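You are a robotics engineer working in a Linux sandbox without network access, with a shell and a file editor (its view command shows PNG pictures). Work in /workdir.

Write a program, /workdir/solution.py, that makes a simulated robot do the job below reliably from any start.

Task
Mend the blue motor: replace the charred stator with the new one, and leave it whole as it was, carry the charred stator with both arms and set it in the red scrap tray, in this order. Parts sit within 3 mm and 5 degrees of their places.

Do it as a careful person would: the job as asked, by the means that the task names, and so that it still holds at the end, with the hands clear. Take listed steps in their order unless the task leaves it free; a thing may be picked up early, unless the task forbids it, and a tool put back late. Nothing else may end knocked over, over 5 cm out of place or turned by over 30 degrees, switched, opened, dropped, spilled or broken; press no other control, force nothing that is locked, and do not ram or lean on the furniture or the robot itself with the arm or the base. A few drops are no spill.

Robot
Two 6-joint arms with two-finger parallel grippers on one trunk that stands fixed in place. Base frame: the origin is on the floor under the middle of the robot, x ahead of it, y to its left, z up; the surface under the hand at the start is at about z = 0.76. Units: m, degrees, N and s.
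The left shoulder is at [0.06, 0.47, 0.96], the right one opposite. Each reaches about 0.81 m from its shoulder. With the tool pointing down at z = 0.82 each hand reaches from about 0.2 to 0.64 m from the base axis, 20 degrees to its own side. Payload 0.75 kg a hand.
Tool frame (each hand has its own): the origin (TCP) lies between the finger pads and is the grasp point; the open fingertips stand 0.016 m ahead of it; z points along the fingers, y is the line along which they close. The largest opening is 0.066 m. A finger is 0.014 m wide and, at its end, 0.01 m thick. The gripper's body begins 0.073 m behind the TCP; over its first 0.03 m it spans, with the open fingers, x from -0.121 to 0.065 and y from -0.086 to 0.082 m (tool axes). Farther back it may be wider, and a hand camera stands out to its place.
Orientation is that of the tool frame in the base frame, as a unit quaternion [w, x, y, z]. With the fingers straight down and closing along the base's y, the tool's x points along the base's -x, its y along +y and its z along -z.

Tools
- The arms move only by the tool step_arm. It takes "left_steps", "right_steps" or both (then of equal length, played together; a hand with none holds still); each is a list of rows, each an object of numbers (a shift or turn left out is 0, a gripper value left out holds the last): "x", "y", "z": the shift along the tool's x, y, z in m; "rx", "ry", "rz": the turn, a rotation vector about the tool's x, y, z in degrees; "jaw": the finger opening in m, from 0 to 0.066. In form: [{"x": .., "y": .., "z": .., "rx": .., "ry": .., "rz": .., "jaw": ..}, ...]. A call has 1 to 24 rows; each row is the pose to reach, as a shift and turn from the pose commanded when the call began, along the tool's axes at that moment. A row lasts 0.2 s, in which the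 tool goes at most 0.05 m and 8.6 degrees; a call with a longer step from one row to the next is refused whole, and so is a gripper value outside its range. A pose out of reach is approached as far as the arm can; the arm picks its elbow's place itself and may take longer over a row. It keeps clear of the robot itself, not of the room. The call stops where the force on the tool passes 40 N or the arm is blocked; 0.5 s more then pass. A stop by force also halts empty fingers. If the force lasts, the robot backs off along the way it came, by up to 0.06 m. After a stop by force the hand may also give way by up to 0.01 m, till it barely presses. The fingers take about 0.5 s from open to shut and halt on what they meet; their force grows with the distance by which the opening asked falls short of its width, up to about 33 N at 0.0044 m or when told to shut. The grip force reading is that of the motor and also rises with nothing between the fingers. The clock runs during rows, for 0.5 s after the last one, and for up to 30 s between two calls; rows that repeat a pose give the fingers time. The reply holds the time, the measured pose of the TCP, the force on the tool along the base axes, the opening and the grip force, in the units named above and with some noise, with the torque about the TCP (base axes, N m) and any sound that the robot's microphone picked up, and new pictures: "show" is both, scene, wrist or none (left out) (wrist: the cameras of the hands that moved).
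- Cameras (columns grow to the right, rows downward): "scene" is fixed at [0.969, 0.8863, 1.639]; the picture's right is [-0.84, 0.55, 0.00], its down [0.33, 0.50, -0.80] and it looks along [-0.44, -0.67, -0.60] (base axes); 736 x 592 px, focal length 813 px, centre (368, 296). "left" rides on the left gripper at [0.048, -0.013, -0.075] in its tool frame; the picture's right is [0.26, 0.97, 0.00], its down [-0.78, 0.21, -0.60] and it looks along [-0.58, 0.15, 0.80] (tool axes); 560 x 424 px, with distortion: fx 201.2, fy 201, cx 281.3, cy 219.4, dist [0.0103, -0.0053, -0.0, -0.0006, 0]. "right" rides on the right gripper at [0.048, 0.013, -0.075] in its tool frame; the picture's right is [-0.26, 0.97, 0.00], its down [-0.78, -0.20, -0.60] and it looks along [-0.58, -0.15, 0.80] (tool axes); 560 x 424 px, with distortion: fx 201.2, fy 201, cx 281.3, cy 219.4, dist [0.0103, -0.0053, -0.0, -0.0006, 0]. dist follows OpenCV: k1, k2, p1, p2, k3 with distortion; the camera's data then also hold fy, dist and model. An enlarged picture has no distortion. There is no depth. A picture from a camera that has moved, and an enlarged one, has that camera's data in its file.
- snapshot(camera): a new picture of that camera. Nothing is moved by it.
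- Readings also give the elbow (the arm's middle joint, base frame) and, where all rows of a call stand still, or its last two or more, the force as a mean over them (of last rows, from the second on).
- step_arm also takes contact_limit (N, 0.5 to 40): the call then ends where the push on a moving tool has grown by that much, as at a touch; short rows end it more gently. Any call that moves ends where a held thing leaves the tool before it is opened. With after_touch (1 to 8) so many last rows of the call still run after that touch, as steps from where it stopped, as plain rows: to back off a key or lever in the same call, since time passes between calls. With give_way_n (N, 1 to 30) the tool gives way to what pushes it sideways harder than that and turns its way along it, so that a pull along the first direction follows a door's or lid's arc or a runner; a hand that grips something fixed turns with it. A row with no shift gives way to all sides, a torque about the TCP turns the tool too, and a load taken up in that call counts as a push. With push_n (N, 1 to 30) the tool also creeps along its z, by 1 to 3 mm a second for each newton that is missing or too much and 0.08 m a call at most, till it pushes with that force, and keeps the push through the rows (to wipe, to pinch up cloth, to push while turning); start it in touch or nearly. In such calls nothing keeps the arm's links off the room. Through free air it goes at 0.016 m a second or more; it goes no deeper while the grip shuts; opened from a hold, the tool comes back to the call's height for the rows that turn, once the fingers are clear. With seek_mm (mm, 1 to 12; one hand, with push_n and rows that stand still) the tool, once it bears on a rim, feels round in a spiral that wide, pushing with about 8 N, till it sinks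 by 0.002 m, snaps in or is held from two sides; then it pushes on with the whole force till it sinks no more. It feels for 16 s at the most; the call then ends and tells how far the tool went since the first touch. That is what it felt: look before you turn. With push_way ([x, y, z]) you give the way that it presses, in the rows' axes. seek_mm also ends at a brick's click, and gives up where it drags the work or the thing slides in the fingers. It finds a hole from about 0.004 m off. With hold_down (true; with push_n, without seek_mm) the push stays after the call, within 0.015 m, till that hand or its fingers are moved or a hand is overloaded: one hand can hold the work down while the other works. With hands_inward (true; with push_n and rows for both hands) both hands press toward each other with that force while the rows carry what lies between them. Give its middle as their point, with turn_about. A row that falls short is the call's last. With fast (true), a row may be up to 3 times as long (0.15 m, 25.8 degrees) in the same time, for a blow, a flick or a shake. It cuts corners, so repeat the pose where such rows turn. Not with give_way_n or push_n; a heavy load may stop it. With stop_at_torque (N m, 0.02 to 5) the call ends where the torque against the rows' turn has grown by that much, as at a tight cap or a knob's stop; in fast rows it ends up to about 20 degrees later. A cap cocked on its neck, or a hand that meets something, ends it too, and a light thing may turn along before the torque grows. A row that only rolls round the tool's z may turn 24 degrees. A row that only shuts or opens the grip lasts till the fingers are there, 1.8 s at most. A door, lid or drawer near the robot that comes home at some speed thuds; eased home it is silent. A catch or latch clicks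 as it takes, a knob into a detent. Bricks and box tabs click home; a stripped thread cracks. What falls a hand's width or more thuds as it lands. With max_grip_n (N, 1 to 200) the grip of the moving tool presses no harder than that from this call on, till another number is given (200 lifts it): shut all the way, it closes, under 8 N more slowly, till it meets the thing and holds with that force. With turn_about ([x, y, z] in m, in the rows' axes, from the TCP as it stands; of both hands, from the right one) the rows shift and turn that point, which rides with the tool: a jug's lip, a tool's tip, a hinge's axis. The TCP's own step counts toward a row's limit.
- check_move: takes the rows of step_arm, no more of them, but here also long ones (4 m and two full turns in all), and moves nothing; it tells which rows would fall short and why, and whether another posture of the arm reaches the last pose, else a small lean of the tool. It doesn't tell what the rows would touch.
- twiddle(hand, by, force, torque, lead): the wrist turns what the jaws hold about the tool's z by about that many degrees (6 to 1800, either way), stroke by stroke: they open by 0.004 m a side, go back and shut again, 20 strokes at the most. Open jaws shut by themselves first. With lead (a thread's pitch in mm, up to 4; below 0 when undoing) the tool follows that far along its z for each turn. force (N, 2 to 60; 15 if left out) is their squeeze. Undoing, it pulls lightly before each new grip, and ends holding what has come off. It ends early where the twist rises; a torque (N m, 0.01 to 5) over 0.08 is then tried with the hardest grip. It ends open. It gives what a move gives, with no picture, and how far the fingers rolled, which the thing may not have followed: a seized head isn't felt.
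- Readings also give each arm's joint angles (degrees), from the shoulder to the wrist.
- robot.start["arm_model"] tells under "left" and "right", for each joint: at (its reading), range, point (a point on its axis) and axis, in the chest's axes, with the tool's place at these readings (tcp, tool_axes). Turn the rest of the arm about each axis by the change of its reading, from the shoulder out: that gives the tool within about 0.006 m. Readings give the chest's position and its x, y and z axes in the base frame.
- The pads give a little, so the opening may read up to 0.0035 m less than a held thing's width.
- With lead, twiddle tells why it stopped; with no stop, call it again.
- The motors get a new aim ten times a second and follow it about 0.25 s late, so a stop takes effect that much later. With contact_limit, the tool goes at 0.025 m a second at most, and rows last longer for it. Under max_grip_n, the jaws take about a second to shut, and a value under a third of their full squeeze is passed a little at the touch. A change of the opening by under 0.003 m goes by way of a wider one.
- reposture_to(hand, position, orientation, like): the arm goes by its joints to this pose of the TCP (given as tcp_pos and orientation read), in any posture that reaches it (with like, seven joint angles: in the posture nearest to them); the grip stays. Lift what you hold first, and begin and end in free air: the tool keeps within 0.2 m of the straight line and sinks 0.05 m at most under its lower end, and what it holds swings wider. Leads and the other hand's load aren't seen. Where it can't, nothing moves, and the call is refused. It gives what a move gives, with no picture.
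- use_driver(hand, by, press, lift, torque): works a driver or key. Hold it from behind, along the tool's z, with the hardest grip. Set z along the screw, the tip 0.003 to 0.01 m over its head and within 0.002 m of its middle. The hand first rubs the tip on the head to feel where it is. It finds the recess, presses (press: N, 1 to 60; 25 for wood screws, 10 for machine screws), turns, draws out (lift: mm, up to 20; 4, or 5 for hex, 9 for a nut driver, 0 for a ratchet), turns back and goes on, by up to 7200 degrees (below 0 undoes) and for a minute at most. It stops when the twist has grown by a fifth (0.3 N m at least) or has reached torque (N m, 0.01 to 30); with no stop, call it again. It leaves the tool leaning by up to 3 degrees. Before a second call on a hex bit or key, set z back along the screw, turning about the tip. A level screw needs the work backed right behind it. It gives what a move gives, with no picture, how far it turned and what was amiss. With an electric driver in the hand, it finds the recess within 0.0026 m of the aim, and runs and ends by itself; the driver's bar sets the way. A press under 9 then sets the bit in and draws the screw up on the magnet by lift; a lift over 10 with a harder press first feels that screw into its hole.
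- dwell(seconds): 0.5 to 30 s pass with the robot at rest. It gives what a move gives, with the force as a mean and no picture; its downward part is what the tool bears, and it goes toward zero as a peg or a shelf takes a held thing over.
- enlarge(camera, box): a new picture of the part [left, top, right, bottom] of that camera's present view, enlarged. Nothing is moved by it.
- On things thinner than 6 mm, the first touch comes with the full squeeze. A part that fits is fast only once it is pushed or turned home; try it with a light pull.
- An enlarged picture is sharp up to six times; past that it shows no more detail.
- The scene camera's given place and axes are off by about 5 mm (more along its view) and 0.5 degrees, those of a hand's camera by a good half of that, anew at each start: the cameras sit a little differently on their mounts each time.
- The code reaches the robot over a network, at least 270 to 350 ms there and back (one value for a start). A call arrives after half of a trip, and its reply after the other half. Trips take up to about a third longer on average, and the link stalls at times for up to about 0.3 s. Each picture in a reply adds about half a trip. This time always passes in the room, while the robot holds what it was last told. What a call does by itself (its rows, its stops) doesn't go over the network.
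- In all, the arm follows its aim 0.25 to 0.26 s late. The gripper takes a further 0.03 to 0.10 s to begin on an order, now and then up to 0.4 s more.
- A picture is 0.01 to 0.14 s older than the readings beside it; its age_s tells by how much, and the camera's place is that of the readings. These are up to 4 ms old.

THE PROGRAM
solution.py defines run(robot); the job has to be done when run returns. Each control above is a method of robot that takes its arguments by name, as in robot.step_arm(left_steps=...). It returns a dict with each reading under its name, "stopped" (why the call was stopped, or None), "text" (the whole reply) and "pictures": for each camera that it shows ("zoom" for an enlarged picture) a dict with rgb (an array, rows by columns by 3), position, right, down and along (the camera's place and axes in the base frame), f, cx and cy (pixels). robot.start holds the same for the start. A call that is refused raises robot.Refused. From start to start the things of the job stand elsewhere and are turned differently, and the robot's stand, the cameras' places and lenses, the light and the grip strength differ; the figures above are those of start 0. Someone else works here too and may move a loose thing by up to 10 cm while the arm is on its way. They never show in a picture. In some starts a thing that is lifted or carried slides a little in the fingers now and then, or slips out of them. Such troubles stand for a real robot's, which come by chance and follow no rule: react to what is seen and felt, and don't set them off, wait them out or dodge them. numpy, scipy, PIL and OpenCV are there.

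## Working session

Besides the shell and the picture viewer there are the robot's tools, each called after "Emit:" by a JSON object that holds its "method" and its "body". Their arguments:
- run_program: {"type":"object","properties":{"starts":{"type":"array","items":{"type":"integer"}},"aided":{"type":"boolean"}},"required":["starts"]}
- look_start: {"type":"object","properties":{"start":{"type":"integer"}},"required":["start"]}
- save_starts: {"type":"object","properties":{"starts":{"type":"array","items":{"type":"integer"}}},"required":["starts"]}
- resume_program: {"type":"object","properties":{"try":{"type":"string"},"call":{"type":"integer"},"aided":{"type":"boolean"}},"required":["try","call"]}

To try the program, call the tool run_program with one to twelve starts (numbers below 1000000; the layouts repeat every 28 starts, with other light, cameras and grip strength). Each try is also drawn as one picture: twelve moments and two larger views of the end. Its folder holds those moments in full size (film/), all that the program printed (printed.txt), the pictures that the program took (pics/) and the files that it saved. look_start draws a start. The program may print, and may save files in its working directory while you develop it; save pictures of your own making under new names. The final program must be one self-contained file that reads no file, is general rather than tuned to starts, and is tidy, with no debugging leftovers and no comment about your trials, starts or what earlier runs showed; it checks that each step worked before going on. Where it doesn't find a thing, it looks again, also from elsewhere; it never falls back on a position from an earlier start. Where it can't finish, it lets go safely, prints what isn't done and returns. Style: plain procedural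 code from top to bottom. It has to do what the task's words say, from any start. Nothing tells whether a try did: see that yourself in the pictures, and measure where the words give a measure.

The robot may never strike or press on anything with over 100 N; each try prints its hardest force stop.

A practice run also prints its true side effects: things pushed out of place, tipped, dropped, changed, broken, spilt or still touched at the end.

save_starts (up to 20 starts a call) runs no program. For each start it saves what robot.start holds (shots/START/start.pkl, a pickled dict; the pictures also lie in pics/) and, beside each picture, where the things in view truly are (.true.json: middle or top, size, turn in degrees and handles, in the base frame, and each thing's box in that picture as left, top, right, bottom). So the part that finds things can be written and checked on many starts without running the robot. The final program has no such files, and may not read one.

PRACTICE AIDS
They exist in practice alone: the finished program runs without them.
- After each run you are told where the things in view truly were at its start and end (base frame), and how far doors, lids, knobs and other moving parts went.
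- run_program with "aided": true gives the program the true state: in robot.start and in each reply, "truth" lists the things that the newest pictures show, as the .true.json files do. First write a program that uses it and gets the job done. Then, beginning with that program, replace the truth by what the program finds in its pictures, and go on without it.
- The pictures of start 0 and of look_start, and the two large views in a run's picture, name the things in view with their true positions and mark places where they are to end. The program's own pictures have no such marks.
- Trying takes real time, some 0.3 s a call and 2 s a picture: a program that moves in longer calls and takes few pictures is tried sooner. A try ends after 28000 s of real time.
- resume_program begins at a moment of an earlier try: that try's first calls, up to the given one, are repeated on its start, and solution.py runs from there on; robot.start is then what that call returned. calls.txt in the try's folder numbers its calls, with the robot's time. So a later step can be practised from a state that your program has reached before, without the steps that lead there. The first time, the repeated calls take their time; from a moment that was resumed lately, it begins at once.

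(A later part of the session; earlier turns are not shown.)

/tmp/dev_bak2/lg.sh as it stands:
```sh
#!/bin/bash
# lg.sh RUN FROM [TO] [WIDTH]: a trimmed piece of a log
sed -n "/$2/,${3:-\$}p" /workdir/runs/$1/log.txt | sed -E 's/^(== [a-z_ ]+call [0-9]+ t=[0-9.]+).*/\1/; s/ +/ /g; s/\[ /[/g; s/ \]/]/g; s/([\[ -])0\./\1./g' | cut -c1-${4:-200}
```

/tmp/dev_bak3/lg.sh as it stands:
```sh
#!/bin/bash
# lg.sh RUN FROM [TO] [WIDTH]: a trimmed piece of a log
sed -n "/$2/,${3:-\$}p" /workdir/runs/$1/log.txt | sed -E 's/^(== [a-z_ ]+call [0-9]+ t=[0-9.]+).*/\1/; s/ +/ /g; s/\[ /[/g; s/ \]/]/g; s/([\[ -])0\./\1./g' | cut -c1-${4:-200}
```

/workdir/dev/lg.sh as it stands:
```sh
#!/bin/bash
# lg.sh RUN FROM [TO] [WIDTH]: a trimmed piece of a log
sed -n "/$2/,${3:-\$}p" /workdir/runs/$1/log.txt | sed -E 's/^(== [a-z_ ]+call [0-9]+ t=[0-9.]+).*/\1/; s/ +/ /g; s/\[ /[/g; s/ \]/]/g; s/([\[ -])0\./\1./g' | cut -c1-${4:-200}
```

```bash
cd /workdir && for r in 71 72 33 45 77 36; do echo "## $r"; dev/lg.sh 042_start$r "== make_way" "/== fetch_tray/" 200 | awk '/== make_way/{n++} n==1' | grep -vE "^ V "; dev/lg.sh 042_start$r "== make_way" "/== fetch_tray/" 200 | grep FOUND | sed -n 2p; done | cut -c1-190 | head -120
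```

```text
## 71
== make_way call 324 t=547.4
 FOUND charred stator [.46 .1052 .76] y-98.0 t0.1 T char [.464 .109 .7595] y-76 t0
at shaft l t=569.2 p=[.4604 .1008 .8969] a=[-43 1 1] F=[-6 5 1] o=0.0401 lag=[5 -4 11] w=9 [.4597 .102 .8977]
at shaft r t=569.2 p=[.4585 .1129 .8507] a=[-76 -1 0] F=[-5 -8 4] o=0.0405 lag=[3 3 11] w=-27 [.4598 .1122 .85]
== gripped call 338 t=570.5
 g 339 [.4566 .1071 .7601] l F[1 -1 -11] lag[7 -5 32] o14.6 r F[5 11 -8] lag[4 2 33] o14.5 T char [.461 .11 .7605] y-76 t1 | bott [.553 -.241 .76] y-99 t0
 g 340 [.4572 .1053 .768] l F[5 -6 -12] lag[8 -5 39] o14.6 r F[8 11 -10] lag[6 3 41] o14.5 T char [.462 .108 .7675] y-76 t1 | bott [.553 -.241 .76] y-99 t0
 g 341 [.4601 .104 .7749] l F[7 -8 -12] lag[7 -3 40] o14.6 r F[6 9 -9] lag[5 4 42] o14.5 T char [.465 .107 .7745] y-77 t0 | bott [.553 -.241 .76] y-99 t0
 g 342 [.4589 .1061 .7816] l F[2 -5 -14] lag[8 -4 40] o14.6 r F[3 6 -10] lag[6 2 42] o14.5 T char [.464 .109 .7815] y-76 t0 | bott [.553 -.241 .76] y-99 t0
 g 343 [.4601 .1056 .7864] l F[1 -1 -14] lag[8 -4 41] o14.6 r F[4 8 -10] lag[6 2 43] o14.5 T char [.465 .109 .7855] y-76 t0 | bott [.553 -.241 .76] y-99 t0
 g 344 [.4631 .0739 .7976] l F[-7 7 -9] lag[7 -8 28] o14.6 r F[6 10 -6] lag[3 -1 30] o14.5 T char [.469 .076 .7975] y-78 t2 | bott [.553 -.241 .76] y-99 t0
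 g 345 [.4631 .0373 .7941] l F[-8 8 -10] lag[7 -7 28] o14.6 r F[6 8 -6] lag[4 1 29] o14.5 T char [.468 .04 .7935] y-80 t2 | bott [.553 -.241 .76] y-99 t0
 g 346 [.4636 .0027 .7908] l F[-7 7 -6] lag[8 -7 28] o14.6 r F[5 8 -7] lag[4 0 28] o14.5 T char [.469 .006 .7905] y-82 t1 | bott [.553 -.241 .76] y-99 t0
 g 347 [.4637 -.0212 .7869] l F[-8 9 -6] lag[9 -5 28] o14.6 r F[6 8 -10] lag[4 1 28] o14.5 T char [.47 -.018 .7855] y-83 t1 | bott [.553 -.241 .76] y-99 t0
 g 348 [.4674 -.026 .779] l F[-1 2 1] lag[6 1 11] o14.6 r F[-4 -6 4] lag[1 7 13] o14.5 T char [.474 -.022 .7775] y-84 t1 | bott [.553 -.241 .76] y-99 t0
 g 349 [.4714 -.0229 .7782] l F[0 -1 9] lag[0 2 -4] o14.6 r F[-10 -12 14] lag[-6 8 -3] o14.5 T char [.478 -.02 .7775] y-84 t1 | bott [.553 -.241 .76] y-99 t0
 g 350 [.472 -.0212 .7772] l F[-6 7 16] lag[-5 2 -18] o14.6 r F[-10 -16 18] lag[-12 8 -17] o14.6 T char [.478 -.018 .7765] y-85 t2 | bott [.553 -.241 .76] y-99 t0
 FOUND charred stator [.4633 -.0415 .76] y-96.5 t20.2 T char [.447 -.044 .7605] y-59 t20
## 72
== make_way call 328 t=536.2
 FOUND charred stator [.5086 .1143 .76] y-109.0 t0.1 T char [.511 .122 .7595] y-94 t0
at shaft l t=558.6 p=[.5122 .1176 .8895] a=[-45 1 2] F=[-6 4 2] o=0.0394 lag=[5 -3 10] w=13 [.5118 .1179 .8904]
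at shaft r t=558.6 p=[.5265 .1082 .8438] a=[-76 2 1] F=[-7 -8 4] o=0.0398 lag=[3 4 13] w=-16 [.527 .1072 .8449]
== gripped call 342 t=559.9
 g 343 [.5072 .1155 .7607] l F[-4 1 -12] lag[9 -7 31] o14.6 r F[8 11 -7] lag[9 0 34] o14.2 T char [.51 .122 .7605] y-94 t0 | bott [.592 -.276 .76] y-112 t0
 g 344 [.5108 .1108 .7667] l F[2 -2 -10] lag[10 -6 41] o14.6 r F[9 12 -10] lag[9 1 43] o14.2 T char [.514 .118 .7665] y-94 t1 | bott [.592 -.276 .76] y-112 t0
 g 345 [.5143 .1085 .7725] l F[0 -1 -12] lag[11 -5 41] o14.6 r F[6 8 -7] lag[9 1 44] o14.2 T char [.517 .116 .7725] y-94 t1 | bott [.592 -.276 .76] y-112 t0
 g 346 [.5173 .1073 .7783] l F[-2 2 -13] lag[10 -5 41] o14.6 r F[2 2 -6] lag[9 1 44] o14.3 T char [.52 .115 .7775] y-94 t1 | bott [.592 -.276 .76] y-112 t0
 g 347 [.5205 .1054 .7844] l F[-1 2 -12] lag[9 -5 41] o14.6 r F[2 4 -7] lag[9 1 43] o14.2 T char [.523 .113 .7845] y-95 t1 | bott [.592 -.276 .76] y-112 t0
 g 348 [.5203 .0733 .7963] l F[-9 7 -9] lag[7 -8 29] o14.6 r F[7 10 -5] lag[6 -1 32] o14.2 T char [.523 .081 .7955] y-96 t1 | bott [.592 -.276 .76] y-112 t0
 g 349 [.5176 .0381 .7929] l F[-8 9 -7] lag[6 -8 29] o14.6 r F[7 8 -6] lag[6 -1 31] o14.2 T char [.52 .046 .7925] y-98 t0 | bott [.592 -.276 .76] y-112 t0
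 g 350 [.5141 .003 .7881] l F[-8 8 -7] lag[6 -8 29] o14.6 r F[7 8 -7] lag[6 0 32] o14.2 T char [.517 .011 .7875] y-99 t0 | bott [.592 -.276 .76] y-112 t0
 g 351 [.5112 -.0253 .7854] l F[-9 9 -7] lag[6 -8 29] o14.6 r F[6 8 -8] lag[5 0 32] o14.2 T char [.514 -.016 .7845] y-101 t0 | bott [.592 -.276 .76] y-112 t0
 g 352 [.5136 -.0312 .7785] l F[-1 0 1] lag[4 -1 13] o14.6 r F[-5 -6 1] lag[3 6 16] o14.2 T char [.517 -.021 .7775] y-102 t1 | bott [.592 -.276 .76] y-112 t0
 g 353 [.5174 -.0278 .7762] l F[0 0 6] lag[0 0 0] o14.7 r F[-9 -10 8] lag[-4 8 3] o14.3 T char [.522 -.018 .7755] y-102 t3 | bott [.592 -.276 .76] y-112 t0
 g 354 [.5161 -.0269 .773] l F[-4 4 10] lag[-2 1 -10] o15.2 r F[-11 -12 13] lag[-8 8 -7] o14.6 T char [.521 -.016 .7735] y-104 t6 | bott [.592 -.276 .76] y-112 t0
 g 355 [.5102 -.0288 .762] l F[-1 2 10] lag[4 7 -9] o18.2 r F[-8 -12 12] lag[-10 10 -6] o16.2 T char [.521 -.017 .7645] y-104 t15 | bott [.592 -.276 .76] y-112 t0
 g 356 [.5124 -.0267 .7599] l F[-2 0 13] lag[3 8 -13] o19.0 r F[-10 -13 16] lag[-12 10 -10] o16.1 T char [.523 -.014 .7625] y-104 t16 | bott [.592 -.276 .76] y-112 t0
 g 357 [.5139 -.0259 .76] l F[-3 0 17] lag[1 8 -19] o19.0 r F[-12 -14 18] lag[-14 10 -17] o16.4 T char [.524 -.014 .7625] y-104 t16 | bott [.592 -.276 .76] y-112 t0
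 TEXT 594.4 left hand out of reach, approached as far as the arm can: row 1 (row 1: the arm can't take that pose from this posture; short by .0 m and 3.0 degrees)
 FOUND charred stator [.5387 -.0078 .76] y-107.9 t15.9 T char [.524 -.014 .7625] y-104 t16
## 33
== make_way call 389 t=637.1
 FOUND charred stator [.4771 .1039 .76] y-94.5 t0.1 T char [.474 .109 .7595] y-73 t0
at shaft l t=662.8 p=[.4741 .1094 .8917] a=[-43 0 0] F=[7 -6 -2] o=0.0395 lag=[3 -1 18] w=12 [.4751 .1089 .8937]
at shaft r t=662.8 p=[.4857 .1035 .8311] a=[-76 1 0] F=[6 9 -4] o=0.0405 lag=[3 3 28] w=-19 [.4873 .1038 .837]
== gripped call 407 t=664.0
 g 408 [.4708 .1059 .7641] l F[2 -2 -13] lag[9 -4 36] o14.7 r F[7 12 -13] lag[10 2 46] o14.5 T char [.468 .11 .7635] y-73 t1 | bott [.518 -.2 .76] y-101 t0
 g 409 [.4763 .1028 .7712] l F[8 -7 -11] lag[8 -2 36] o14.8 r F[9 13 -10] lag[8 3 46] o14.5 T char [.474 .107 .7705] y-73 t1 | bott [.518 -.2 .76] y-101 t0
 g 410 [.4758 .1041 .7773] l F[4 -7 -12] lag[9 -2 37] o14.8 r F[3 8 -10] lag[9 3 47] o14.6 T char [.473 .109 .7765] y-73 t0 | bott [.518 -.2 .76] y-101 t0
 g 411 [.4754 .1047 .7812] l F[2 -2 -12] lag[11 -3 39] o14.8 r F[4 7 -12] lag[10 2 49] o14.5 T char [.473 .11 .7805] y-73 t0 | bott [.518 -.2 .76] y-101 t0
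 g 412 [.477 .1046 .7856] l F[2 -3 -14] lag[10 -3 39] o14.8 r F[3 6 -10] lag[10 2 49] o14.5 T char [.474 .109 .7855] y-72 t1 | bott [.518 -.2 .76] y-101 t0
 g 413 [.4786 .0722 .7999] l F[-6 6 -6] lag[7 -6 24] o14.8 r F[7 10 -8] lag[6 -1 34] o14.5 T char [.476 .077 .7995] y-74 t1 | bott [.518 -.2 .76] y-101 t0
 g 414 [.475 .0364 .7964] l F[-6 6 -6] lag[7 -5 23] o14.8 r F[6 8 -9] lag[7 0 33] o14.6 T char [.472 .041 .7955] y-75 t1 | bott [.518 -.2 .76] y-101 t0
 g 415 [.4712 .0013 .7917] l F[-7 6 -3] lag[7 -5 24] o14.8 r F[7 8 -11] lag[8 1 34] o14.5 T char [.468 .006 .7915] y-77 t1 | bott [.518 -.2 .76] y-101 t0
 g 416 [.4688 -.0201 .7887] l F[-6 6 -4] lag[8 -5 23] o14.9 r F[6 8 -11] lag[8 0 33] o14.5 T char [.466 -.015 .7885] y-78 t0 | bott [.518 -.2 .76] y-101 t0
 g 417 [.4724 -.0257 .7785] l F[-2 2 2] lag[6 1 8] o14.8 r F[-6 -4 0] lag[5 6 18] o14.5 T char [.47 -.02 .7785] y-78 t0 | bott [.518 -.2 .76] y-101 t0
 g 418 [.4765 -.0231 .7768] l F[-8 9 11] lag[1 2 -6] o14.9 r F[-10 -12 8] lag[-1 7 4] o14.6 T char [.474 -.018 .7765] y-79 t2 | bott [.518 -.2 .76] y-101 t0
 g 419 [.4759 -.0213 .7724] l F[-4 5 14] lag[-3 3 -14] o15.0 r F[-7 -11 12] lag[-6 6 -7] o14.7 T char [.474 -.015 .7745] y-82 t5 | bott [.518 -.2 .76] y-101 t0
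 g 420 [.4725 -.0203 .7654] l F[-1 1 14] lag[-3 4 -14] o17.0 r F[-8 -11 14] lag[-8 5 -12] o16.1 T char [.471 -.014 .7705] y-82 t9 | bott [.518 -.2 .76] y-101 t0
 g 421 [.4703 -.0197 .7616] l F[-2 2 15] lag[-2 4 -14] o17.9 r F[-11 -15 18] lag[-8 4 -16] o16.8 T char [.47 -.013 .7675] y-83 t11 | bott [.518 -.2 .76] y-101 t0
 g 422 [.4695 -.0193 .7574] l F[-6 5 16] lag[-2 4 -13] o18.6 r F[-13 -17 21] lag[-8 2 -20] o17.3 T char [.469 -.013 .7655] y-83 t13 | bott [.518 -.2 .76] y-101 t0
 g 423 [.4717 -.0185 .7564] l F[-9 8 17] lag[-3 3 -18] o18.5 r F[-11 -15 22] lag[-10 0 -26] o17.7 T char [.472 -.012 .7645] y-84 t14 | bott [.518 -.2 .76] y-101 t0
 FOUND charred stator [.4906 -.0233 .76] y-94.3 t17.7 T char [.469 -.013 .7605] y-83 t18
## 45
== make_way call 310 t=536.6
 FOUND charred stator [.4731 .1035 .76] y-88.5 t0.1 T char [.477 .115 .7595] y-72 t0
at shaft l t=558.2 p=[.4692 .1034 .8934] a=[-43 4 4] F=[-4 4 2] o=0.0396 lag=[6 -4 11] w=10 [.471 .1038 .8942]
at shaft r t=558.2 p=[.4834 .111 .8424] a=[-76 0 0] F=[-7 -9 4] o=0.0398 lag=[3 5 13] w=-20 [.4821 .1114 .8431]
== gripped call 324 t=559.6
 g 325 [.4715 .1051 .76] l F[2 -2 -10] lag[5 -7 32] o14.4 r F[6 8 -9] lag[6 3 36] o14.3 T char [.476 .114 .7595] y-72 t1 | bott [.566 -.228 .76] y-94 t0
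 g 326 [.4728 .1029 .7672] l F[7 -6 -12] lag[6 -6 39] o14.4 r F[10 11 -9] lag[5 4 43] o14.3 T char [.478 .112 .7675] y-72 t1 | bott [.566 -.228 .76] y-94 t0
 g 327 [.4739 .1028 .7746] l F[6 -6 -13] lag[5 -5 39] o14.4 r F[9 13 -9] lag[4 5 43] o14.3 T char [.479 .112 .7745] y-72 t1 | bott [.566 -.228 .76] y-94 t0
 g 328 [.4728 .1041 .7798] l F[4 -4 -14] lag[5 -6 41] o14.4 r F[6 9 -9] lag[5 4 45] o14.3 T char [.477 .113 .7795] y-72 t0 | bott [.566 -.228 .76] y-94 t0
 g 329 [.4733 .1043 .7863] l F[4 -3 -13] lag[5 -7 40] o14.4 r F[6 11 -10] lag[5 3 43] o14.3 T char [.478 .114 .7865] y-72 t0 | bott [.566 -.228 .76] y-94 t0
 g 330 [.4706 .0727 .7985] l F[-7 8 -9] lag[6 -10 26] o14.4 r F[7 10 -5] lag[5 0 30] o14.3 T char [.475 .082 .7985] y-74 t0 | bott [.566 -.228 .76] y-94 t0
 g 331 [.4694 .0364 .7943] l F[-7 8 -8] lag[5 -9 26] o14.4 r F[6 8 -7] lag[5 1 30] o14.3 T char [.474 .045 .7935] y-75 t1 | bott [.566 -.228 .76] y-94 t0
 g 332 [.4666 .0004 .7891] l F[-7 8 -6] lag[7 -7 27] o14.4 r F[7 7 -9] lag[5 2 31] o14.3 T char [.472 .01 .7885] y-77 t0 | bott [.566 -.228 .76] y-94 t0
 g 333 [.4667 -.0205 .7857] l F[-8 9 -6] lag[7 -7 27] o14.4 r F[6 8 -8] lag[4 2 31] o14.3 T char [.472 -.011 .7855] y-78 t1 | bott [.566 -.228 .76] y-94 t0
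 g 334 [.4699 -.0255 .778] l F[-1 0 2] lag[4 -1 12] o14.4 r F[-1 -3 0] lag[0 7 16] o14.3 T char [.476 -.015 .7775] y-78 t1 | bott [.566 -.228 .76] y-94 t0
 g 335 [.4717 -.0235 .7764] l F[0 1 8] lag[0 1 -2] o14.4 r F[-8 -12 9] lag[-5 9 2] o14.3 T char [.478 -.014 .7765] y-79 t2 | bott [.566 -.228 .76] y-94 t0
 g 336 [.4726 -.0203 .7739] l F[-6 6 13] lag[-4 1 -12] o15.0 r F[-9 -13 14] lag[-10 8 -9] o14.6 T char [.48 -.01 .7745] y-82 t4 | bott [.566 -.228 .76] y-94 t0
 g 337 [.468 -.0213 .7665] l F[-6 7 14] lag[-2 4 -15] o17.0 r F[-5 -11 14] lag[-12 7 -12] o15.2 T char [.477 -.01 .7705] y-82 t9 | bott [.566 -.228 .76] y-94 t0
 g 338 [.4664 -.0215 .7637] l F[-4 4 16] lag[-1 6 -18] o17.6 r F[-9 -14 18] lag[-12 8 -16] o15.3 T char [.475 -.01 .7695] y-82 t10 | bott [.566 -.228 .76] y-94 t0
 g 339 [.4675 -.0208 .7627] l F[-2 3 19] lag[-3 6 -23] o17.4 r F[-14 -20 24] lag[-14 8 -21] o15.7 T char [.476 -.009 .7685] y-83 t11 | bott [.566 -.228 .76] y-94 t0
 FOUND charred stator [.4822 -.0203 .76] y-88.2 t17.8 T char [.466 -.009 .7605] y-84 t18
## 77
== make_way call 311 t=526.6
 FOUND charred stator [.4721 .1028 .76] y-88.5 t0.1 T char [.476 .104 .7595] y-70 t0
at shaft l t=549.7 p=[.4744 .1017 .8954] a=[-44 0 0] F=[-3 2 0] o=0.0402 lag=[5 -2 11] w=11 [.4738 .1021 .8963]
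at shaft r t=549.7 p=[.4741 .1077 .8464] a=[-76 -1 0] F=[-1 -2 2] o=0.0397 lag=[4 1 12] w=-24 [.4737 .1065 .8471]
== gripped call 326 t=551.0
 g 327 [.4676 .1032 .7601] l F[1 -4 -11] lag[9 -3 33] o14.7 r F[6 11 -7] lag[8 1 34] o14.3 T char [.471 .104 .7595] y-70 t1 | bott [.563 -.224 .76] y-89 t0
 g 328 [.4689 .1031 .7667] l F[2 -2 -14] lag[11 -3 41] o14.7 r F[7 10 -10] lag[9 1 42] o14.3 T char [.473 .104 .7665] y-71 t1 | bott [.563 -.224 .76] y-89 t0
 g 329 [.4725 .1018 .7735] l F[6 -7 -12] lag[9 -2 41] o14.7 r F[6 11 -10] lag[8 2 42] o14.3 T char [.477 .103 .7735] y-71 t1 | bott [.563 -.224 .76] y-89 t0
 g 330 [.4726 .1025 .7792] l F[4 -5 -14] lag[9 -2 42] o14.7 r F[3 6 -10] lag[7 2 43] o14.3 T char [.477 .104 .7785] y-71 t1 | bott [.563 -.224 .76] y-89 t0
 g 331 [.4711 .104 .7844] l F[0 -2 -14] lag[10 -3 42] o14.7 r F[5 10 -10] lag[9 1 43] o14.3 T char [.475 .105 .7835] y-71 t0 | bott [.563 -.224 .76] y-89 t0
 g 332 [.4706 .0716 .7992] l F[-8 7 -10] lag[9 -6 28] o14.7 r F[6 9 -5] lag[8 -1 29] o14.3 T char [.475 .072 .7995] y-73 t1 | bott [.563 -.224 .76] y-89 t0
 g 333 [.4701 .0359 .7957] l F[-7 8 -9] lag[8 -5 27] o14.7 r F[6 7 -7] lag[6 -1 29] o14.3 T char [.474 .037 .7955] y-75 t1 | bott [.563 -.224 .76] y-89 t0
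 g 334 [.4675 .0009 .7906] l F[-8 10 -7] lag[8 -5 28] o14.7 r F[5 8 -8] lag[6 -1 30] o14.3 T char [.472 .001 .7905] y-77 t1 | bott [.563 -.224 .76] y-89 t0
 g 335 [.4653 -.0201 .7868] l F[-7 7 -6] lag[9 -5 28] o14.7 r F[6 8 -9] lag[7 -1 30] o14.3 T char [.47 -.019 .7865] y-78 t0 | bott [.563 -.224 .76] y-89 t0
 g 336 [.4697 -.0249 .778] l F[0 -1 2] lag[6 0 13] o14.7 r F[-3 -3 2] lag[3 4 15] o14.3 T char [.474 -.024 .7785] y-78 t0 | bott [.563 -.224 .76] y-89 t0
 g 337 [.4717 -.023 .7768] l F[-2 1 6] lag[2 2 -1] o14.7 r F[-8 -10 9] lag[-2 6 1] o14.3 T char [.477 -.022 .7765] y-78 t2 | bott [.563 -.224 .76] y-89 t0
 g 338 [.471 -.0201 .7732] l F[-10 12 12] lag[0 2 -10] o15.0 r F[-9 -12 15] lag[-6 4 -10] o14.7 T char [.477 -.019 .7745] y-81 t4 | bott [.563 -.224 .76] y-89 t0
 g 339 [.4707 -.0199 .7701] l F[-8 8 15] lag[-3 2 -17] o15.9 r F[-7 -11 17] lag[-9 4 -18] o14.8 T char [.477 -.019 .7735] y-82 t6 | bott [.563 -.224 .76] y-89 t0
 g 340 [.4667 -.0211 .7628] l F[-7 6 15] lag[-1 5 -17] o17.2 r F[-7 -8 16] lag[-10 3 -16] o16.7 T char [.474 -.02 .7695] y-80 t10 | bott [.563 -.224 .76] y-89 t0
 g 341 [.4654 -.021 .7593] l F[-6 6 16] lag[1 6 -18] o17.4 r F[-11 -14 20] lag[-9 3 -20] o16.7 T char [.473 -.02 .7675] y-80 t12 | bott [.563 -.224 .76] y-89 t0
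 g 342 [.4633 -.0201 .7527] l F[-6 3 16] lag[3 9 -15] o18.1 r F[-11 -15 23] lag[-7 0 -23] o18.0 T char [.471 -.017 .7625] y-81 t16 | bott [.563 -.224 .76] y-89 t0
 g 343 [.4673 -.0188 .752] l F[-7 7 18] lag[1 8 -20] o18.6 r F[-13 -15 23] lag[-9 -2 -28] o18.1 T char [.475 -.016 .7625] y-82 t17 | bott [.563 -.224 .76] y-89 t0
 FOUND charred stator [.4801 -.0274 .76] y-88.3 t16.7 T char [.465 -.029 .7615] y-93 t16
## 36
== make_way call 356 t=612.7
 FOUND charred stator [.4656 .1034 .76] y-96.5 t0.2 T char [.479 .108 .7595] y-90 t0
at shaft l t=635.8 p=[.4717 .0955 .8965] a=[-44 2 2] F=[-5 4 1] o=0.0395 lag=[3 -5 10] w=7 [.4704 .0947 .8973]
at shaft r t=635.8 p=[.4639 .1177 .8544] a=[-76 -2 0] F=[-6 -8 3] o=0.0402 lag=[4 3 13] w=-26 [.462 .1177 .8545]
== gripped call 370 t=637.3
 g 371 [.4615 .1043 .7605] l F[4 -3 -9] lag[7 -5 32] o14.7 r F[8 11 -9] lag[8 2 35] o14.5 T char [.475 .109 .7595] y-91 t0 | bott [.559 -.19 .76] y-92 t0
 g 372 [.4631 .1039 .7668] l F[2 -3 -14] lag[8 -5 40] o14.8 r F[7 11 -10] lag[9 2 43] o14.5 T char [.477 .108 .7665] y-91 t1 | bott [.559 -.19 .76] y-92 t0
 g 373 [.4671 .102 .7732] l F[8 -8 -13] lag[6 -4 40] o14.8 r F[6 9 -9] lag[7 3 44] o14.5 T char [.481 .107 .7725] y-91 t1 | bott [.559 -.19 .76] y-92 t0
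```

```bash
cd /workdir && for r in 71 72 33 45 77 36 37 38 42 47 51 76; do echo "## $r"; grep -E "^== (make_way|get_bearings|put_in_new)" runs/042_start$r/log.txt | awk '!s[$2]++' | sed -E 's/ +/ /g; s/\[ /[/g; s/ \]/]/g; s/([\[ -])0\./\1./g' | cut -c1-260; grep "draw near" runs/042_start$r/log.txt; done
```

```text
## 71
== get_bearings call 0 t=0.0 top [.549 -.24 .796] y-98 t0 | bott [.549 -.24 .76] y-98 t0 | char [.549 -.24 .7645] y-98 t0 | new [.568 -.021 .7805] y-106 t0 | rest [.568 -.021 .76] y-106 t0 | red [.59 .228 .7595] y-95 t0
== put_in_new call 162 t=275.6 top [.551 -.368 .76] y-108 t0 | bott [.471 -.137 .76] y-97 t0 | char [.464 .109 .7595] y-76 t0 | new [.591 .013 .7805] y-103 t0 | rest [.591 .012 .76] y-103 t0 | red [.59 .299 .7595] y-95 t0
== make_way call 324 t=547.4 top [.553 -.241 .796] y-99 t0 | bott [.553 -.241 .76] y-99 t0 | char [.464 .109 .7595] y-76 t0 | new [.553 -.241 .7645] y-100 t0 | rest [.566 . .76] y-103 t0 | red [.59 .299 .7595] y-95 t0
draw near [0.586  0.0093 0.781 ] [ 0.558  -0.0007  0.781 ]
## 72
== get_bearings call 0 t=0.0 top [.585 -.268 .796] y-109 t0 | bott [.585 -.268 .76] y-109 t0 | char [.585 -.268 .7645] y-109 t0 | new [.571 -.017 .7805] y-76 t0 | rest [.571 -.017 .76] y-76 t0 | red [.615 .275 .7595] y-92 t0
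== put_in_new call 160 t=263.0 top [.596 -.354 .76] y-114 t0 | bott [.511 -.113 .76] y-112 t0 | char [.511 .122 .7595] y-94 t0 | new [.623 .026 .7805] y-74 t0 | rest [.623 .025 .76] y-74 t0 | red [.618 .309 .7595] y-91 t0
== make_way call 328 t=536.2 top [.592 -.276 .796] y-110 t0 | bott [.592 -.276 .76] y-112 t0 | char [.511 .122 .7595] y-94 t0 | new [.592 -.276 .7645] y-111 t0 | rest [.616 .023 .76] y-70 t0 | red [.618 .309 .7595] y-91 t0
draw near [0.6226 0.0197 0.781 ] [0.6106 0.0147 0.781 ]
## 33
== get_bearings call 0 t=0.0 top [.517 -.2 .796] y-95 t0 | bott [.517 -.2 .76] y-95 t0 | char [.517 -.2 .7645] y-95 t0 | new [.549 .011 .7805] y-93 t0 | rest [.549 .011 .76] y-93 t0 | red [.58 .221 .7595] y-95 t0
== put_in_new call 230 t=371.8 top [.55 -.368 .76] y-97 t0 | bott [.472 -.135 .76] y-97 t0 | char [.474 .109 .7595] y-73 t0 | new [.591 .02 .7805] y-96 t0 | rest [.591 .019 .76] y-95 t0 | red [.58 .303 .7595] y-95 t0
== make_way call 389 t=637.1 top [.518 -.2 .796] y-99 t0 | bott [.518 -.2 .76] y-101 t0 | char [.474 .109 .7595] y-73 t0 | new [.518 -.201 .7645] y-102 t0 | rest [.579 .006 .76] y-95 t0 | red [.58 .303 .7595] y-95 t0
draw near [0.5932 0.0149 0.781 ] [0.5792 0.0049 0.781 ]
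## 45
== get_bearings call 0 t=0.0 top [.56 -.219 .796] y-89 t0 | bott [.56 -.219 .76] y-89 t0 | char [.559 -.219 .7645] y-89 t0 | new [.558 -.013 .7805] y-81 t0 | rest [.558 -.013 .76] y-81 t0 | red [.572 .24 .7595] y-86 t0
== put_in_new call 174 t=297.0 top [.553 -.364 .76] y-89 t0 | bott [.468 -.129 .76] y-87 t0 | char [.477 .115 .7595] y-72 t0 | new [.588 .016 .7805] y-76 t0 | rest [.588 .016 .76] y-79 t0 | red [.574 .303 .7595] y-85 t0
== make_way call 310 t=536.6 top [.566 -.228 .796] y-94 t0 | bott [.566 -.228 .76] y-94 t0 | char [.477 .115 .7595] y-72 t0 | new [.566 -.228 .7645] y-94 t0 | rest [.577 .007 .76] y-80 t0 | red [.574 .303 .7595] y-85 t0
draw near [0.5834 0.0057 0.781 ] [ 0.5674 -0.0043  0.781 ]
## 77
== get_bearings call 0 t=0.0 top [.561 -.223 .796] y-89 t0 | bott [.561 -.223 .76] y-89 t0 | char [.561 -.223 .7645] y-89 t0 | new [.557 -.002 .7805] y-98 t0 | rest [.557 -.002 .76] y-98 t0 | red [.585 .238 .7595] y-88 t0
== put_in_new call 161 t=270.5 top [.556 -.37 .76] y-82 t0 | bott [.468 -.128 .76] y-79 t0 | char [.476 .104 .7595] y-70 t0 | new [.591 .014 .7805] y-98 t0 | rest [.591 .013 .76] y-96 t0 | red [.584 .292 .7595] y-88 t0
== make_way call 311 t=526.6 top [.563 -.224 .796] y-89 t0 | bott [.563 -.224 .76] y-89 t0 | char [.476 .104 .7595] y-70 t0 | new [.563 -.224 .7645] y-91 t0 | rest [.582 .003 .76] y-97 t0 | red [.584 .292 .7595] y-88 t0
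draw near [0.5863 0.0139 0.781 ] [0.5743 0.0039 0.781 ]
## 36
== get_bearings call 0 t=0.0 top [.558 -.193 .796] y-92 t0 | bott [.558 -.193 .76] y-92 t0 | char [.558 -.193 .7645] y-92 t0 | new [.571 -.003 .7805] y-91 t0 | rest [.571 -.003 .76] y-91 t0 | red [.581 .195 .7595] y-82 t0
== put_in_new call 189 t=327.3 top [.549 -.364 .76] y-98 t0 | bott [.475 -.135 .76] y-98 t0 | char [.479 .108 .7595] y-90 t0 | new [.596 .013 .7805] y-94 t0 | rest [.596 .012 .76] y-93 t0 | red [.579 .298 .7595] y-81 t0
== make_way call 356 t=612.7 top [.559 -.19 .796] y-93 t0 | bott [.559 -.19 .76] y-92 t0 | char [.479 .108 .7595] y-90 t0 | new [.559 -.19 .7645] y-92 t0 | rest [.579 .003 .76] y-94 t0 | red [.579 .298 .7595] y-81 t0
draw near [0.5835 0.0096 0.781 ] [ 0.5635 -0.0004  0.781 ]
## 37
== get_bearings call 0 t=0.0 top [.534 -.257 .796] y-98 t0 | bott [.534 -.257 .76] y-98 t0 | char [.534 -.257 .7645] y-98 t0 | new [.577 -.058 .7805] y-91 t0 | rest [.578 -.058 .76] y-91 t0 | red [.589 .173 .7595] y-92 t0
== put_in_new call 158 t=268.0 top [.549 -.369 .76] y-103 t0 | bott [.476 -.142 .76] y-97 t0 | char [.474 .101 .7595] y-76 t0 | new [.592 .016 .7805] y-85 t0 | rest [.592 .016 .76] y-84 t0 | red [.588 .293 .7595] y-93 t0
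== make_way call 331 t=547.7 top [.535 -.255 .796] y-99 t0 | bott [.535 -.255 .76] y-99 t0 | char [.474 .101 .7595] y-76 t0 | new [.534 -.255 .7645] y-97 t0 | rest [.586 .001 .76] y-84 t0 | red [.588 .293 .7595] y-93 t0
draw near [0.5942 0.0171 0.781 ] [0.5822 0.0071 0.781 ]
## 38
== get_bearings call 0 t=0.0 top [.551 -.234 .796] y-95 t0 | bott [.551 -.234 .76] y-95 t0 | char [.551 -.234 .7645] y-95 t0 | new [.53 .024 .7805] y-94 t0 | rest [.53 .024 .76] y-94 t0 | red [.592 .274 .7595] y-88 t0
== put_in_new call 163 t=269.9 top [.545 -.365 .76] y-104 t0 | bott [.463 -.136 .76] y-95 t0 | char [.471 .109 .7595] y-76 t0 | new [.583 .015 .7805] y-97 t0 | rest [.583 .014 .76] y-95 t0 | red [.591 .294 .7595] y-88 t0
== make_way call 331 t=546.7 top [.551 -.233 .796] y-96 t0 | bott [.551 -.233 .76] y-97 t0 | char [.471 .109 .7595] y-76 t0 | new [.551 -.233 .7645] y-96 t0 | rest [.572 .003 .76] y-95 t0 | red [.591 .294 .7595] y-88 t0
draw near [0.5858 0.0123 0.781 ] [0.5718 0.0023 0.781 ]
## 42
== get_bearings call 0 t=0.0 top [.566 -.216 .796] y-90 t0 | bott [.566 -.216 .76] y-90 t0 | char [.566 -.216 .7645] y-90 t0 | new [.536 .012 .7805] y-92 t0 | rest [.536 .012 .76] y-92 t0 | red [.564 .222 .7595] y-90 t0
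== put_in_new call 240 t=383.2 top [.554 -.365 .76] y-90 t0 | bott [.474 -.133 .76] y-90 t0 | char [.472 .106 .7595] y-75 t0 | new [.593 .02 .7805] y-94 t0 | rest [.593 .02 .76] y-94 t0 | red [.559 .291 .7595] y-92 t0
== make_way call 411 t=664.2 top [.569 -.22 .796] y-96 t0 | bott [.569 -.22 .76] y-97 t0 | char [.472 .106 .7595] y-75 t0 | new [.568 -.22 .7645] y-96 t0 | rest [.582 .009 .76] y-94 t0 | red [.559 .291 .7595] y-92 t0
draw near [0.5982 0.0156 0.781 ] [0.5842 0.0056 0.781 ]
## 47
== get_bearings call 0 t=0.0 top [.56 -.247 .796] y-93 t0 | bott [.56 -.247 .76] y-93 t0 | char [.56 -.247 .7645] y-93 t0 | new [.521 -.017 .7805] y-75 t0 | rest [.521 -.017 .76] y-75 t0 | red [.575 .21 .7595] y-99 t0
== put_in_new call 273 t=434.0 top [.556 -.368 .76] y-69 t0 | bott [.478 -.135 .76] y-68 t0 | char [.477 .106 .7595] y-50 t0 | new [.596 .017 .7805] y-75 t0 | rest [.596 .017 .76] y-75 t0 | red [.572 .304 .7595] y-100 t0
== make_way call 437 t=708.8 top [.558 -.245 .796] y-92 t0 | bott [.558 -.245 .76] y-91 t0 | char [.477 .106 .7595] y-50 t0 | new [.558 -.245 .7645] y-92 t0 | rest [.581 .005 .76] y-76 t0 | red [.572 .304 .7595] y-100 t0
draw near [0.5892 0.013  0.781 ] [0.5732 0.003  0.781 ]
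## 51
== get_bearings call 0 t=0.0 top [.537 -.216 .796] y-91 t0 | bott [.537 -.216 .76] y-91 t0 | char [.537 -.216 .7645] y-91 t0 | new [.585 . .7805] y-89 t0 | rest [.585 . .76] y-89 t0 | red [.552 .241 .7595] y-91 t0
== put_in_new call 208 t=319.5 top [.552 -.367 .76] y-96 t0 | bott [.477 -.137 .76] y-91 t0 | char [.477 .103 .7595] y-72 t0 | new [.599 .021 .7805] y-94 t0 | rest [.598 .021 .76] y-87 t0 | red [.552 .288 .7595] y-91 t0
== make_way call 377 t=588.5 top [.542 -.221 .796] y-96 t0 | bott [.542 -.221 .76] y-96 t0 | char [.477 .103 .7595] y-72 t0 | new [.542 -.221 .7645] y-96 t0 | rest [.589 .01 .76] y-87 t0 | red [.552 .288 .7595] y-91 t0
draw near [0.5988 0.0226 0.781 ] [0.5888 0.0126 0.781 ]
## 76
== get_bearings call 0 t=0.0 top [.562 -.219 .796] y-88 t0 | bott [.562 -.219 .76] y-88 t0 | char [.562 -.219 .7645] y-88 t0 | new [.531 -.028 .7805] y-84 t0 | rest [.531 -.028 .76] y-84 t0 | red [.57 .224 .7595] y-91 t0
== put_in_new call 158 t=272.9 top [.555 -.372 .76] y-79 t0 | bott [.471 -.138 .76] y-77 t0 | char [.478 .099 .7595] y-70 t0 | new [.594 .017 .7805] y-77 t0 | rest [.594 .017 .76] y-80 t0 | red [.57 .291 .7595] y-92 t0
== make_way call 330 t=568.3 top [.564 -.224 .796] y-85 t0 | bott [.564 -.224 .76] y-89 t0 | char [.478 .099 .7595] y-70 t0 | new [.564 -.224 .7645] y-89 t0 | rest [.59 .009 .76] y-80 t0 | red [.57 .291 .7595] y-92 t0
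draw near [0.5946 0.0199 0.781 ] [0.5866 0.0099 0.781 ]
```

```bash
cd /workdir && for r in 76 33 72 42; do echo "## $r"; dev/lg.sh 042_start$r "== close_motor" "/== make_way/" 230 | grep -E "FOUND|left over|hub \[|^==|slide|TEXT|STOP" | cut -c1-170;  grep -E "^== (motor_home|make_way)" runs/042_start$r/log.txt | sed -E 's/ +/ /g; s/\[ /[/g; s/ \]/]/g; s/([\[ -])0\./\1./g' | cut -c1-170 | head -3; done
```

```text
## 76
== close_motor call 234 t=400.6
 FOUND housing [.4741 -.1304 .76] y-78.0 t0.1 T bott [.475 -.135 .76] y-78 t0
 FOUND cover [.5529 -.3664 .76] y-78.5 t0.1 T top [.555 -.372 .76] y-79 t0
 FOUND new stator [.4747 -.1309 .765] y-77.4 t0.0 T new [.475 -.136 .7645] y-78 t0
== cover gripped call 251 t=429.3
== cover over call 263 t=457.8
 FOUND cover [.4871 -.1327 .9257] y-72.5 t2.4 T top [.483 -.135 .922] y-72 t3
 hub [.4856 -.1334 .9257]
 FOUND cover [.4737 -.1337 .9224] y-78.0 t0.4 T top [.47 -.136 .919] y-77 t0
 hub [.4739 -.1336 .9224]
 FOUND cover [.4732 -.1312 .9222] y-78.0 t0.3 T top [.47 -.134 .919] y-78 t0
 hub [.4734 -.1311 .9222]
left over .07809999999999995
 FOUND cover [.4748 -.1258 .8831] y-75.5 t2.2 T top [.474 -.131 .884] y-75 t3
 hub [.4734 -.1263 .8831]
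 FOUND cover [.4736 -.1293 .8937] y-78.0 t1.0 T top [.473 -.134 .893] y-78 t1
 hub [.473 -.1297 .8937]
 FOUND cover [.4757 -.1314 .9001] y-78.0 t0.9 T top [.475 -.136 .899] y-78 t1
 hub [.4753 -.1318 .9001]
 TEXT 509.4 heard: snap
left over -.0017000000000000348
== close_motor call 300 t=517.1
 FOUND motor [.4744 -.13 .796] y-74.0 t0.1 T top [.475 -.135 .796] y-74 t0
== motor_home call 303 t=521.9
 FOUND motor [.4744 -.1301 .796] y-74.0 t0.1 T top [.475 -.135 .796] y-74 t0
slide r t=551.9 p=[.5506 -.1917 .8435] a=[-6 0 3] F=[-14 -1 3] o=0.0424 lag=[15 -23 5] w=67 [.5657 -.2144 .8437]
slide r t=553.7 p=[.5617 -.2066 .8435] a=[-7 0 4] F=[-9 1 5] o=0.0425 lag=[15 -24 5] w=66 [.5657 -.2144 .8437]
slide r t=555.0 p=[.5619 -.2067 .8434] a=[-7 0 4] F=[-4 5 6] o=0.0425 lag=[17 -29 5] w=66 [.5657 -.2144 .8437]
slide r t=556.3 p=[.564 -.208 .8436] a=[-7 0 3] F=[0 8 8] o=0.0425 lag=[18 -34 5] w=66 [.5657 -.2144 .8437]
slide r t=557.6 p=[.5641 -.2086 .8435] a=[-7 0 3] F=[-9 4 5] o=0.0425 lag=[20 -40 5] w=66 [.5657 -.2144 .8437]
slide r t=559.0 p=[.5704 -.2205 .8437] a=[-7 0 2] F=[-3 6 6] o=0.0425 lag=[15 -34 5] w=66 [.5657 -.2144 .8437]
== motor_home call 327 t=563.5
 FOUND motor [.563 -.2191 .796] y-85.5 t0.1 T top [.564 -.224 .796] y-85 t0
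== make_way call 330 t=568.3
== motor_home call 303 t=521.9 top [.475 -.135 .796] y-74 t0 | bott [.475 -.135 .76] y-78 t0 | char [.478 .099 .7595] y-70 t0 | new [.475 -.135 .7645] y-78 t0 | rest [.59
== motor_home call 327 t=563.5 top [.564 -.224 .796] y-85 t0 | bott [.564 -.224 .76] y-89 t0 | char [.478 .099 .7595] y-70 t0 | new [.564 -.224 .7645] y-89 t0 | rest [.59
== make_way call 330 t=568.3 top [.564 -.224 .796] y-85 t0 | bott [.564 -.224 .76] y-89 t0 | char [.478 .099 .7595] y-70 t0 | new [.564 -.224 .7645] y-89 t0 | rest [.59 .
## 33
== close_motor call 309 t=499.1
 FOUND housing [.4744 -.1398 .76] y-96.5 t0.1 T bott [.473 -.135 .76] y-97 t0
 FOUND cover [.5507 -.3724 .76] y-96.0 t0.2 T top [.55 -.368 .76] y-97 t0
 FOUND new stator [.475 -.1394 .765] y-98.1 t0.1 T new [.473 -.135 .7645] y-97 t0
== cover gripped call 326 t=526.9
== cover over call 338 t=555.1
 FOUND cover [.4825 -.1291 .9243] y-99.4 t4.3 T top [.479 -.126 .924] y-97 t5
 hub [.4805 -.1312 .9243]
 FOUND cover [.4724 -.1389 .9205] y-96.0 t0.3 T top [.47 -.136 .92] y-94 t0
 hub [.4726 -.139 .9205]
 FOUND cover [.4756 -.1396 .9207] y-96.0 t0.1 T top [.473 -.136 .92] y-95 t0
 hub [.4756 -.1396 .9207]
 TEXT 583.2 heard: snap
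left over .00019999999999997797
== close_motor call 359 t=590.3
 FOUND motor [.4746 -.1398 .796] y-93.0 t0.2 T top [.473 -.135 .796] y-94 t0
== motor_home call 362 t=595.1
 FOUND motor [.4746 -.1398 .796] y-93.5 t0.2 T top [.473 -.135 .796] y-94 t0
slide r t=626.4 p=[.5037 -.176 .8429] a=[-7 -1 -5] F=[2 11 6] o=0.0425 lag=[19 -28 5] w=66 [.5223 -.204 .8426]
slide r t=628.5 p=[.5217 -.2025 .843] a=[-7 -1 -5] F=[0 5 3] o=0.0425 lag=[14 -21 5] w=65 [.5223 -.204 .8426]
== motor_home call 386 t=632.2
 FOUND motor [.5194 -.205 .796] y-98.0 t0.2 T top [.518 -.2 .796] y-99 t0
== make_way call 389 t=637.1
== motor_home call 362 t=595.1 top [.473 -.135 .796] y-94 t0 | bott [.473 -.135 .76] y-97 t0 | char [.474 .109 .7595] y-73 t0 | new [.473 -.135 .7645] y-97 t0 | rest [.57
== motor_home call 386 t=632.2 top [.518 -.2 .796] y-99 t0 | bott [.518 -.2 .76] y-101 t0 | char [.474 .109 .7595] y-73 t0 | new [.518 -.201 .7645] y-102 t0 | rest [.579 
== make_way call 389 t=637.1 top [.518 -.2 .796] y-99 t0 | bott [.518 -.2 .76] y-101 t0 | char [.474 .109 .7595] y-73 t0 | new [.518 -.201 .7645] y-102 t0 | rest [.579 .0
## 72
== close_motor call 245 t=392.7
 FOUND housing [.5137 -.1176 .76] y-111.5 t0.1 T bott [.512 -.111 .76] y-112 t0
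 FOUND cover [.6009 -.3581 .76] y-113.0 t0.1 T top [.596 -.354 .76] y-114 t0
 FOUND new stator [.514 -.1179 .765] y-109.1 t0.0 T new [.512 -.111 .7645] y-112 t0
== cover gripped call 262 t=419.1
== cover over call 275 t=448.8
 FOUND cover [.5197 -.1129 .9272] y-113.4 t5.0 T top [.517 -.11 .929] y-114 t5
 hub [.517 -.1147 .9272]
 FOUND cover [.5128 -.1213 .9231] y-113.5 t0.7 T top [.512 -.116 .924] y-113 t1
 hub [.5131 -.1209 .9231]
 FOUND cover [.5143 -.118 .9237] y-111.5 t0.2 T top [.513 -.113 .925] y-111 t1
 hub [.5142 -.118 .9237]
 TEXT 476.8 heard: snap
left over -.0017000000000000348
== close_motor call 297 t=484.6
 FOUND motor [.5154 -.116 .796] y-109.0 t0.2 T top [.514 -.11 .796] y-110 t0
== motor_home call 300 t=489.2
 FOUND motor [.5153 -.116 .796] y-109.0 t0.2 T top [.514 -.11 .796] y-110 t0
slide r t=521.7 p=[.5775 -.2406 .8447] a=[-9 -4 -17] F=[-11 2 3] o=0.0439 lag=[14 -27 4] w=65 [.5909 -.2679 .8439]
slide r t=523.8 p=[.5876 -.2604 .8447] a=[-10 -4 -16] F=[-9 2 4] o=0.0439 lag=[13 -27 4] w=65 [.5909 -.2679 .8439]
slide r t=525.0 p=[.5887 -.2606 .8444] a=[-10 -4 -16] F=[-1 6 10] o=0.0439 lag=[14 -32 4] w=64 [.5909 -.2679 .8439]
slide r t=526.2 p=[.5888 -.2607 .8445] a=[-10 -4 -16] F=[-6 6 8] o=0.0439 lag=[16 -37 4] w=64 [.5909 -.2679 .8439]
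slide r t=527.6 p=[.5951 -.2766 .8449] a=[-10 -3 -18] F=[-10 4 4] o=0.0437 lag=[12 -28 4] w=65 [.5909 -.2679 .8439]
== motor_home call 325 t=531.5
 FOUND motor [.5959 -.2801 .796] y-109.5 t0.1 T top [.592 -.276 .796] y-110 t0
== make_way call 328 t=536.2
== motor_home call 300 t=489.2 top [.514 -.11 .796] y-110 t0 | bott [.514 -.11 .76] y-112 t0 | char [.511 .122 .7595] y-94 t0 | new [.514 -.11 .7645] y-111 t0 | rest [.61
== motor_home call 325 t=531.5 top [.592 -.276 .796] y-110 t0 | bott [.592 -.276 .76] y-112 t0 | char [.511 .122 .7595] y-94 t0 | new [.592 -.276 .7645] y-111 t0 | rest [
== make_way call 328 t=536.2 top [.592 -.276 .796] y-110 t0 | bott [.592 -.276 .76] y-112 t0 | char [.511 .122 .7595] y-94 t0 | new [.592 -.276 .7645] y-111 t0 | rest [.6
## 42
== close_motor call 327 t=520.7
 FOUND housing [.4831 -.1327 .76] y-89.5 t0.1 T bott [.476 -.129 .76] y-90 t0
 FOUND cover [.56 -.3683 .76] y-89.5 t0.1 T top [.554 -.365 .76] y-90 t0
 FOUND new stator [.4829 -.1325 .765] y-88.8 t0.1 T new [.476 -.129 .7645] y-89 t0
== cover gripped call 344 t=548.0
== cover over call 356 t=576.1
 FOUND cover [.4946 -.1303 .9266] y-92.4 t6.1 T top [.485 -.128 .926] y-93 t6
 hub [.4906 -.1311 .9266]
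 FOUND cover [.48 -.1347 .9215] y-90.0 t0.6 T top [.473 -.131 .921] y-90 t1
 hub [.4803 -.1344 .9215]
 FOUND cover [.4832 -.1327 .9222] y-89.5 t0.5 T top [.476 -.129 .922] y-90 t1
 hub [.4835 -.1325 .9222]
 TEXT 604.9 heard: snap
left over .00039999999999995595
== close_motor call 378 t=612.0
 FOUND motor [.4835 -.1317 .796] y-89.0 t0.2 T top [.477 -.128 .796] y-89 t0
== motor_home call 381 t=616.7
 FOUND motor [.4835 -.1317 .796] y-89.0 t0.2 T top [.477 -.128 .796] y-89 t0
slide r t=648.1 p=[.549 -.187 .8459] a=[-8 -2 -10] F=[-16 0 4] o=0.0426 lag=[21 -27 5] w=66 [.5695 -.2146 .8459]
slide r t=650.5 p=[.5681 -.2093 .846] a=[-8 -2 -10] F=[-6 3 6] o=0.0426 lag=[16 -24 5] w=66 [.5695 -.2146 .8459]
slide r t=651.6 p=[.5686 -.2092 .8458] a=[-9 -2 -11] F=[-1 6 8] o=0.0426 lag=[16 -28 5] w=66 [.5695 -.2146 .8459]
slide r t=653.0 p=[.5687 -.2096 .8457] a=[-9 -2 -11] F=[-6 6 5] o=0.0427 lag=[17 -32 5] w=65 [.5695 -.2146 .8459]
slide r t=654.3 p=[.5688 -.21 .8457] a=[-9 -2 -11] F=[-2 7 4] o=0.0427 lag=[18 -37 5] w=65 [.5695 -.2146 .8459]
slide r t=655.5 p=[.5722 -.2173 .8455] a=[-9 -1 -10] F=[2 8 5] o=0.0427 lag=[15 -34 5] w=65 [.5695 -.2146 .8459]
== motor_home call 408 t=659.5
 FOUND motor [.5742 -.2235 .796] y-96.0 t0.2 T top [.569 -.22 .796] y-96 t0
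== make_way call 411 t=664.2
== motor_home call 381 t=616.7 top [.477 -.128 .796] y-89 t0 | bott [.477 -.128 .76] y-90 t0 | char [.472 .106 .7595] y-75 t0 | new [.477 -.128 .7645] y-90 t0 | rest [.58
== motor_home call 408 t=659.5 top [.569 -.22 .796] y-96 t0 | bott [.569 -.22 .76] y-97 t0 | char [.472 .106 .7595] y-75 t0 | new [.568 -.22 .7645] y-96 t0 | rest [.582 .
== make_way call 411 t=664.2 top [.569 -.22 .796] y-96 t0 | bott [.569 -.22 .76] y-97 t0 | char [.472 .106 .7595] y-75 t0 | new [.568 -.22 .7645] y-96 t0 | rest [.582 .00
```

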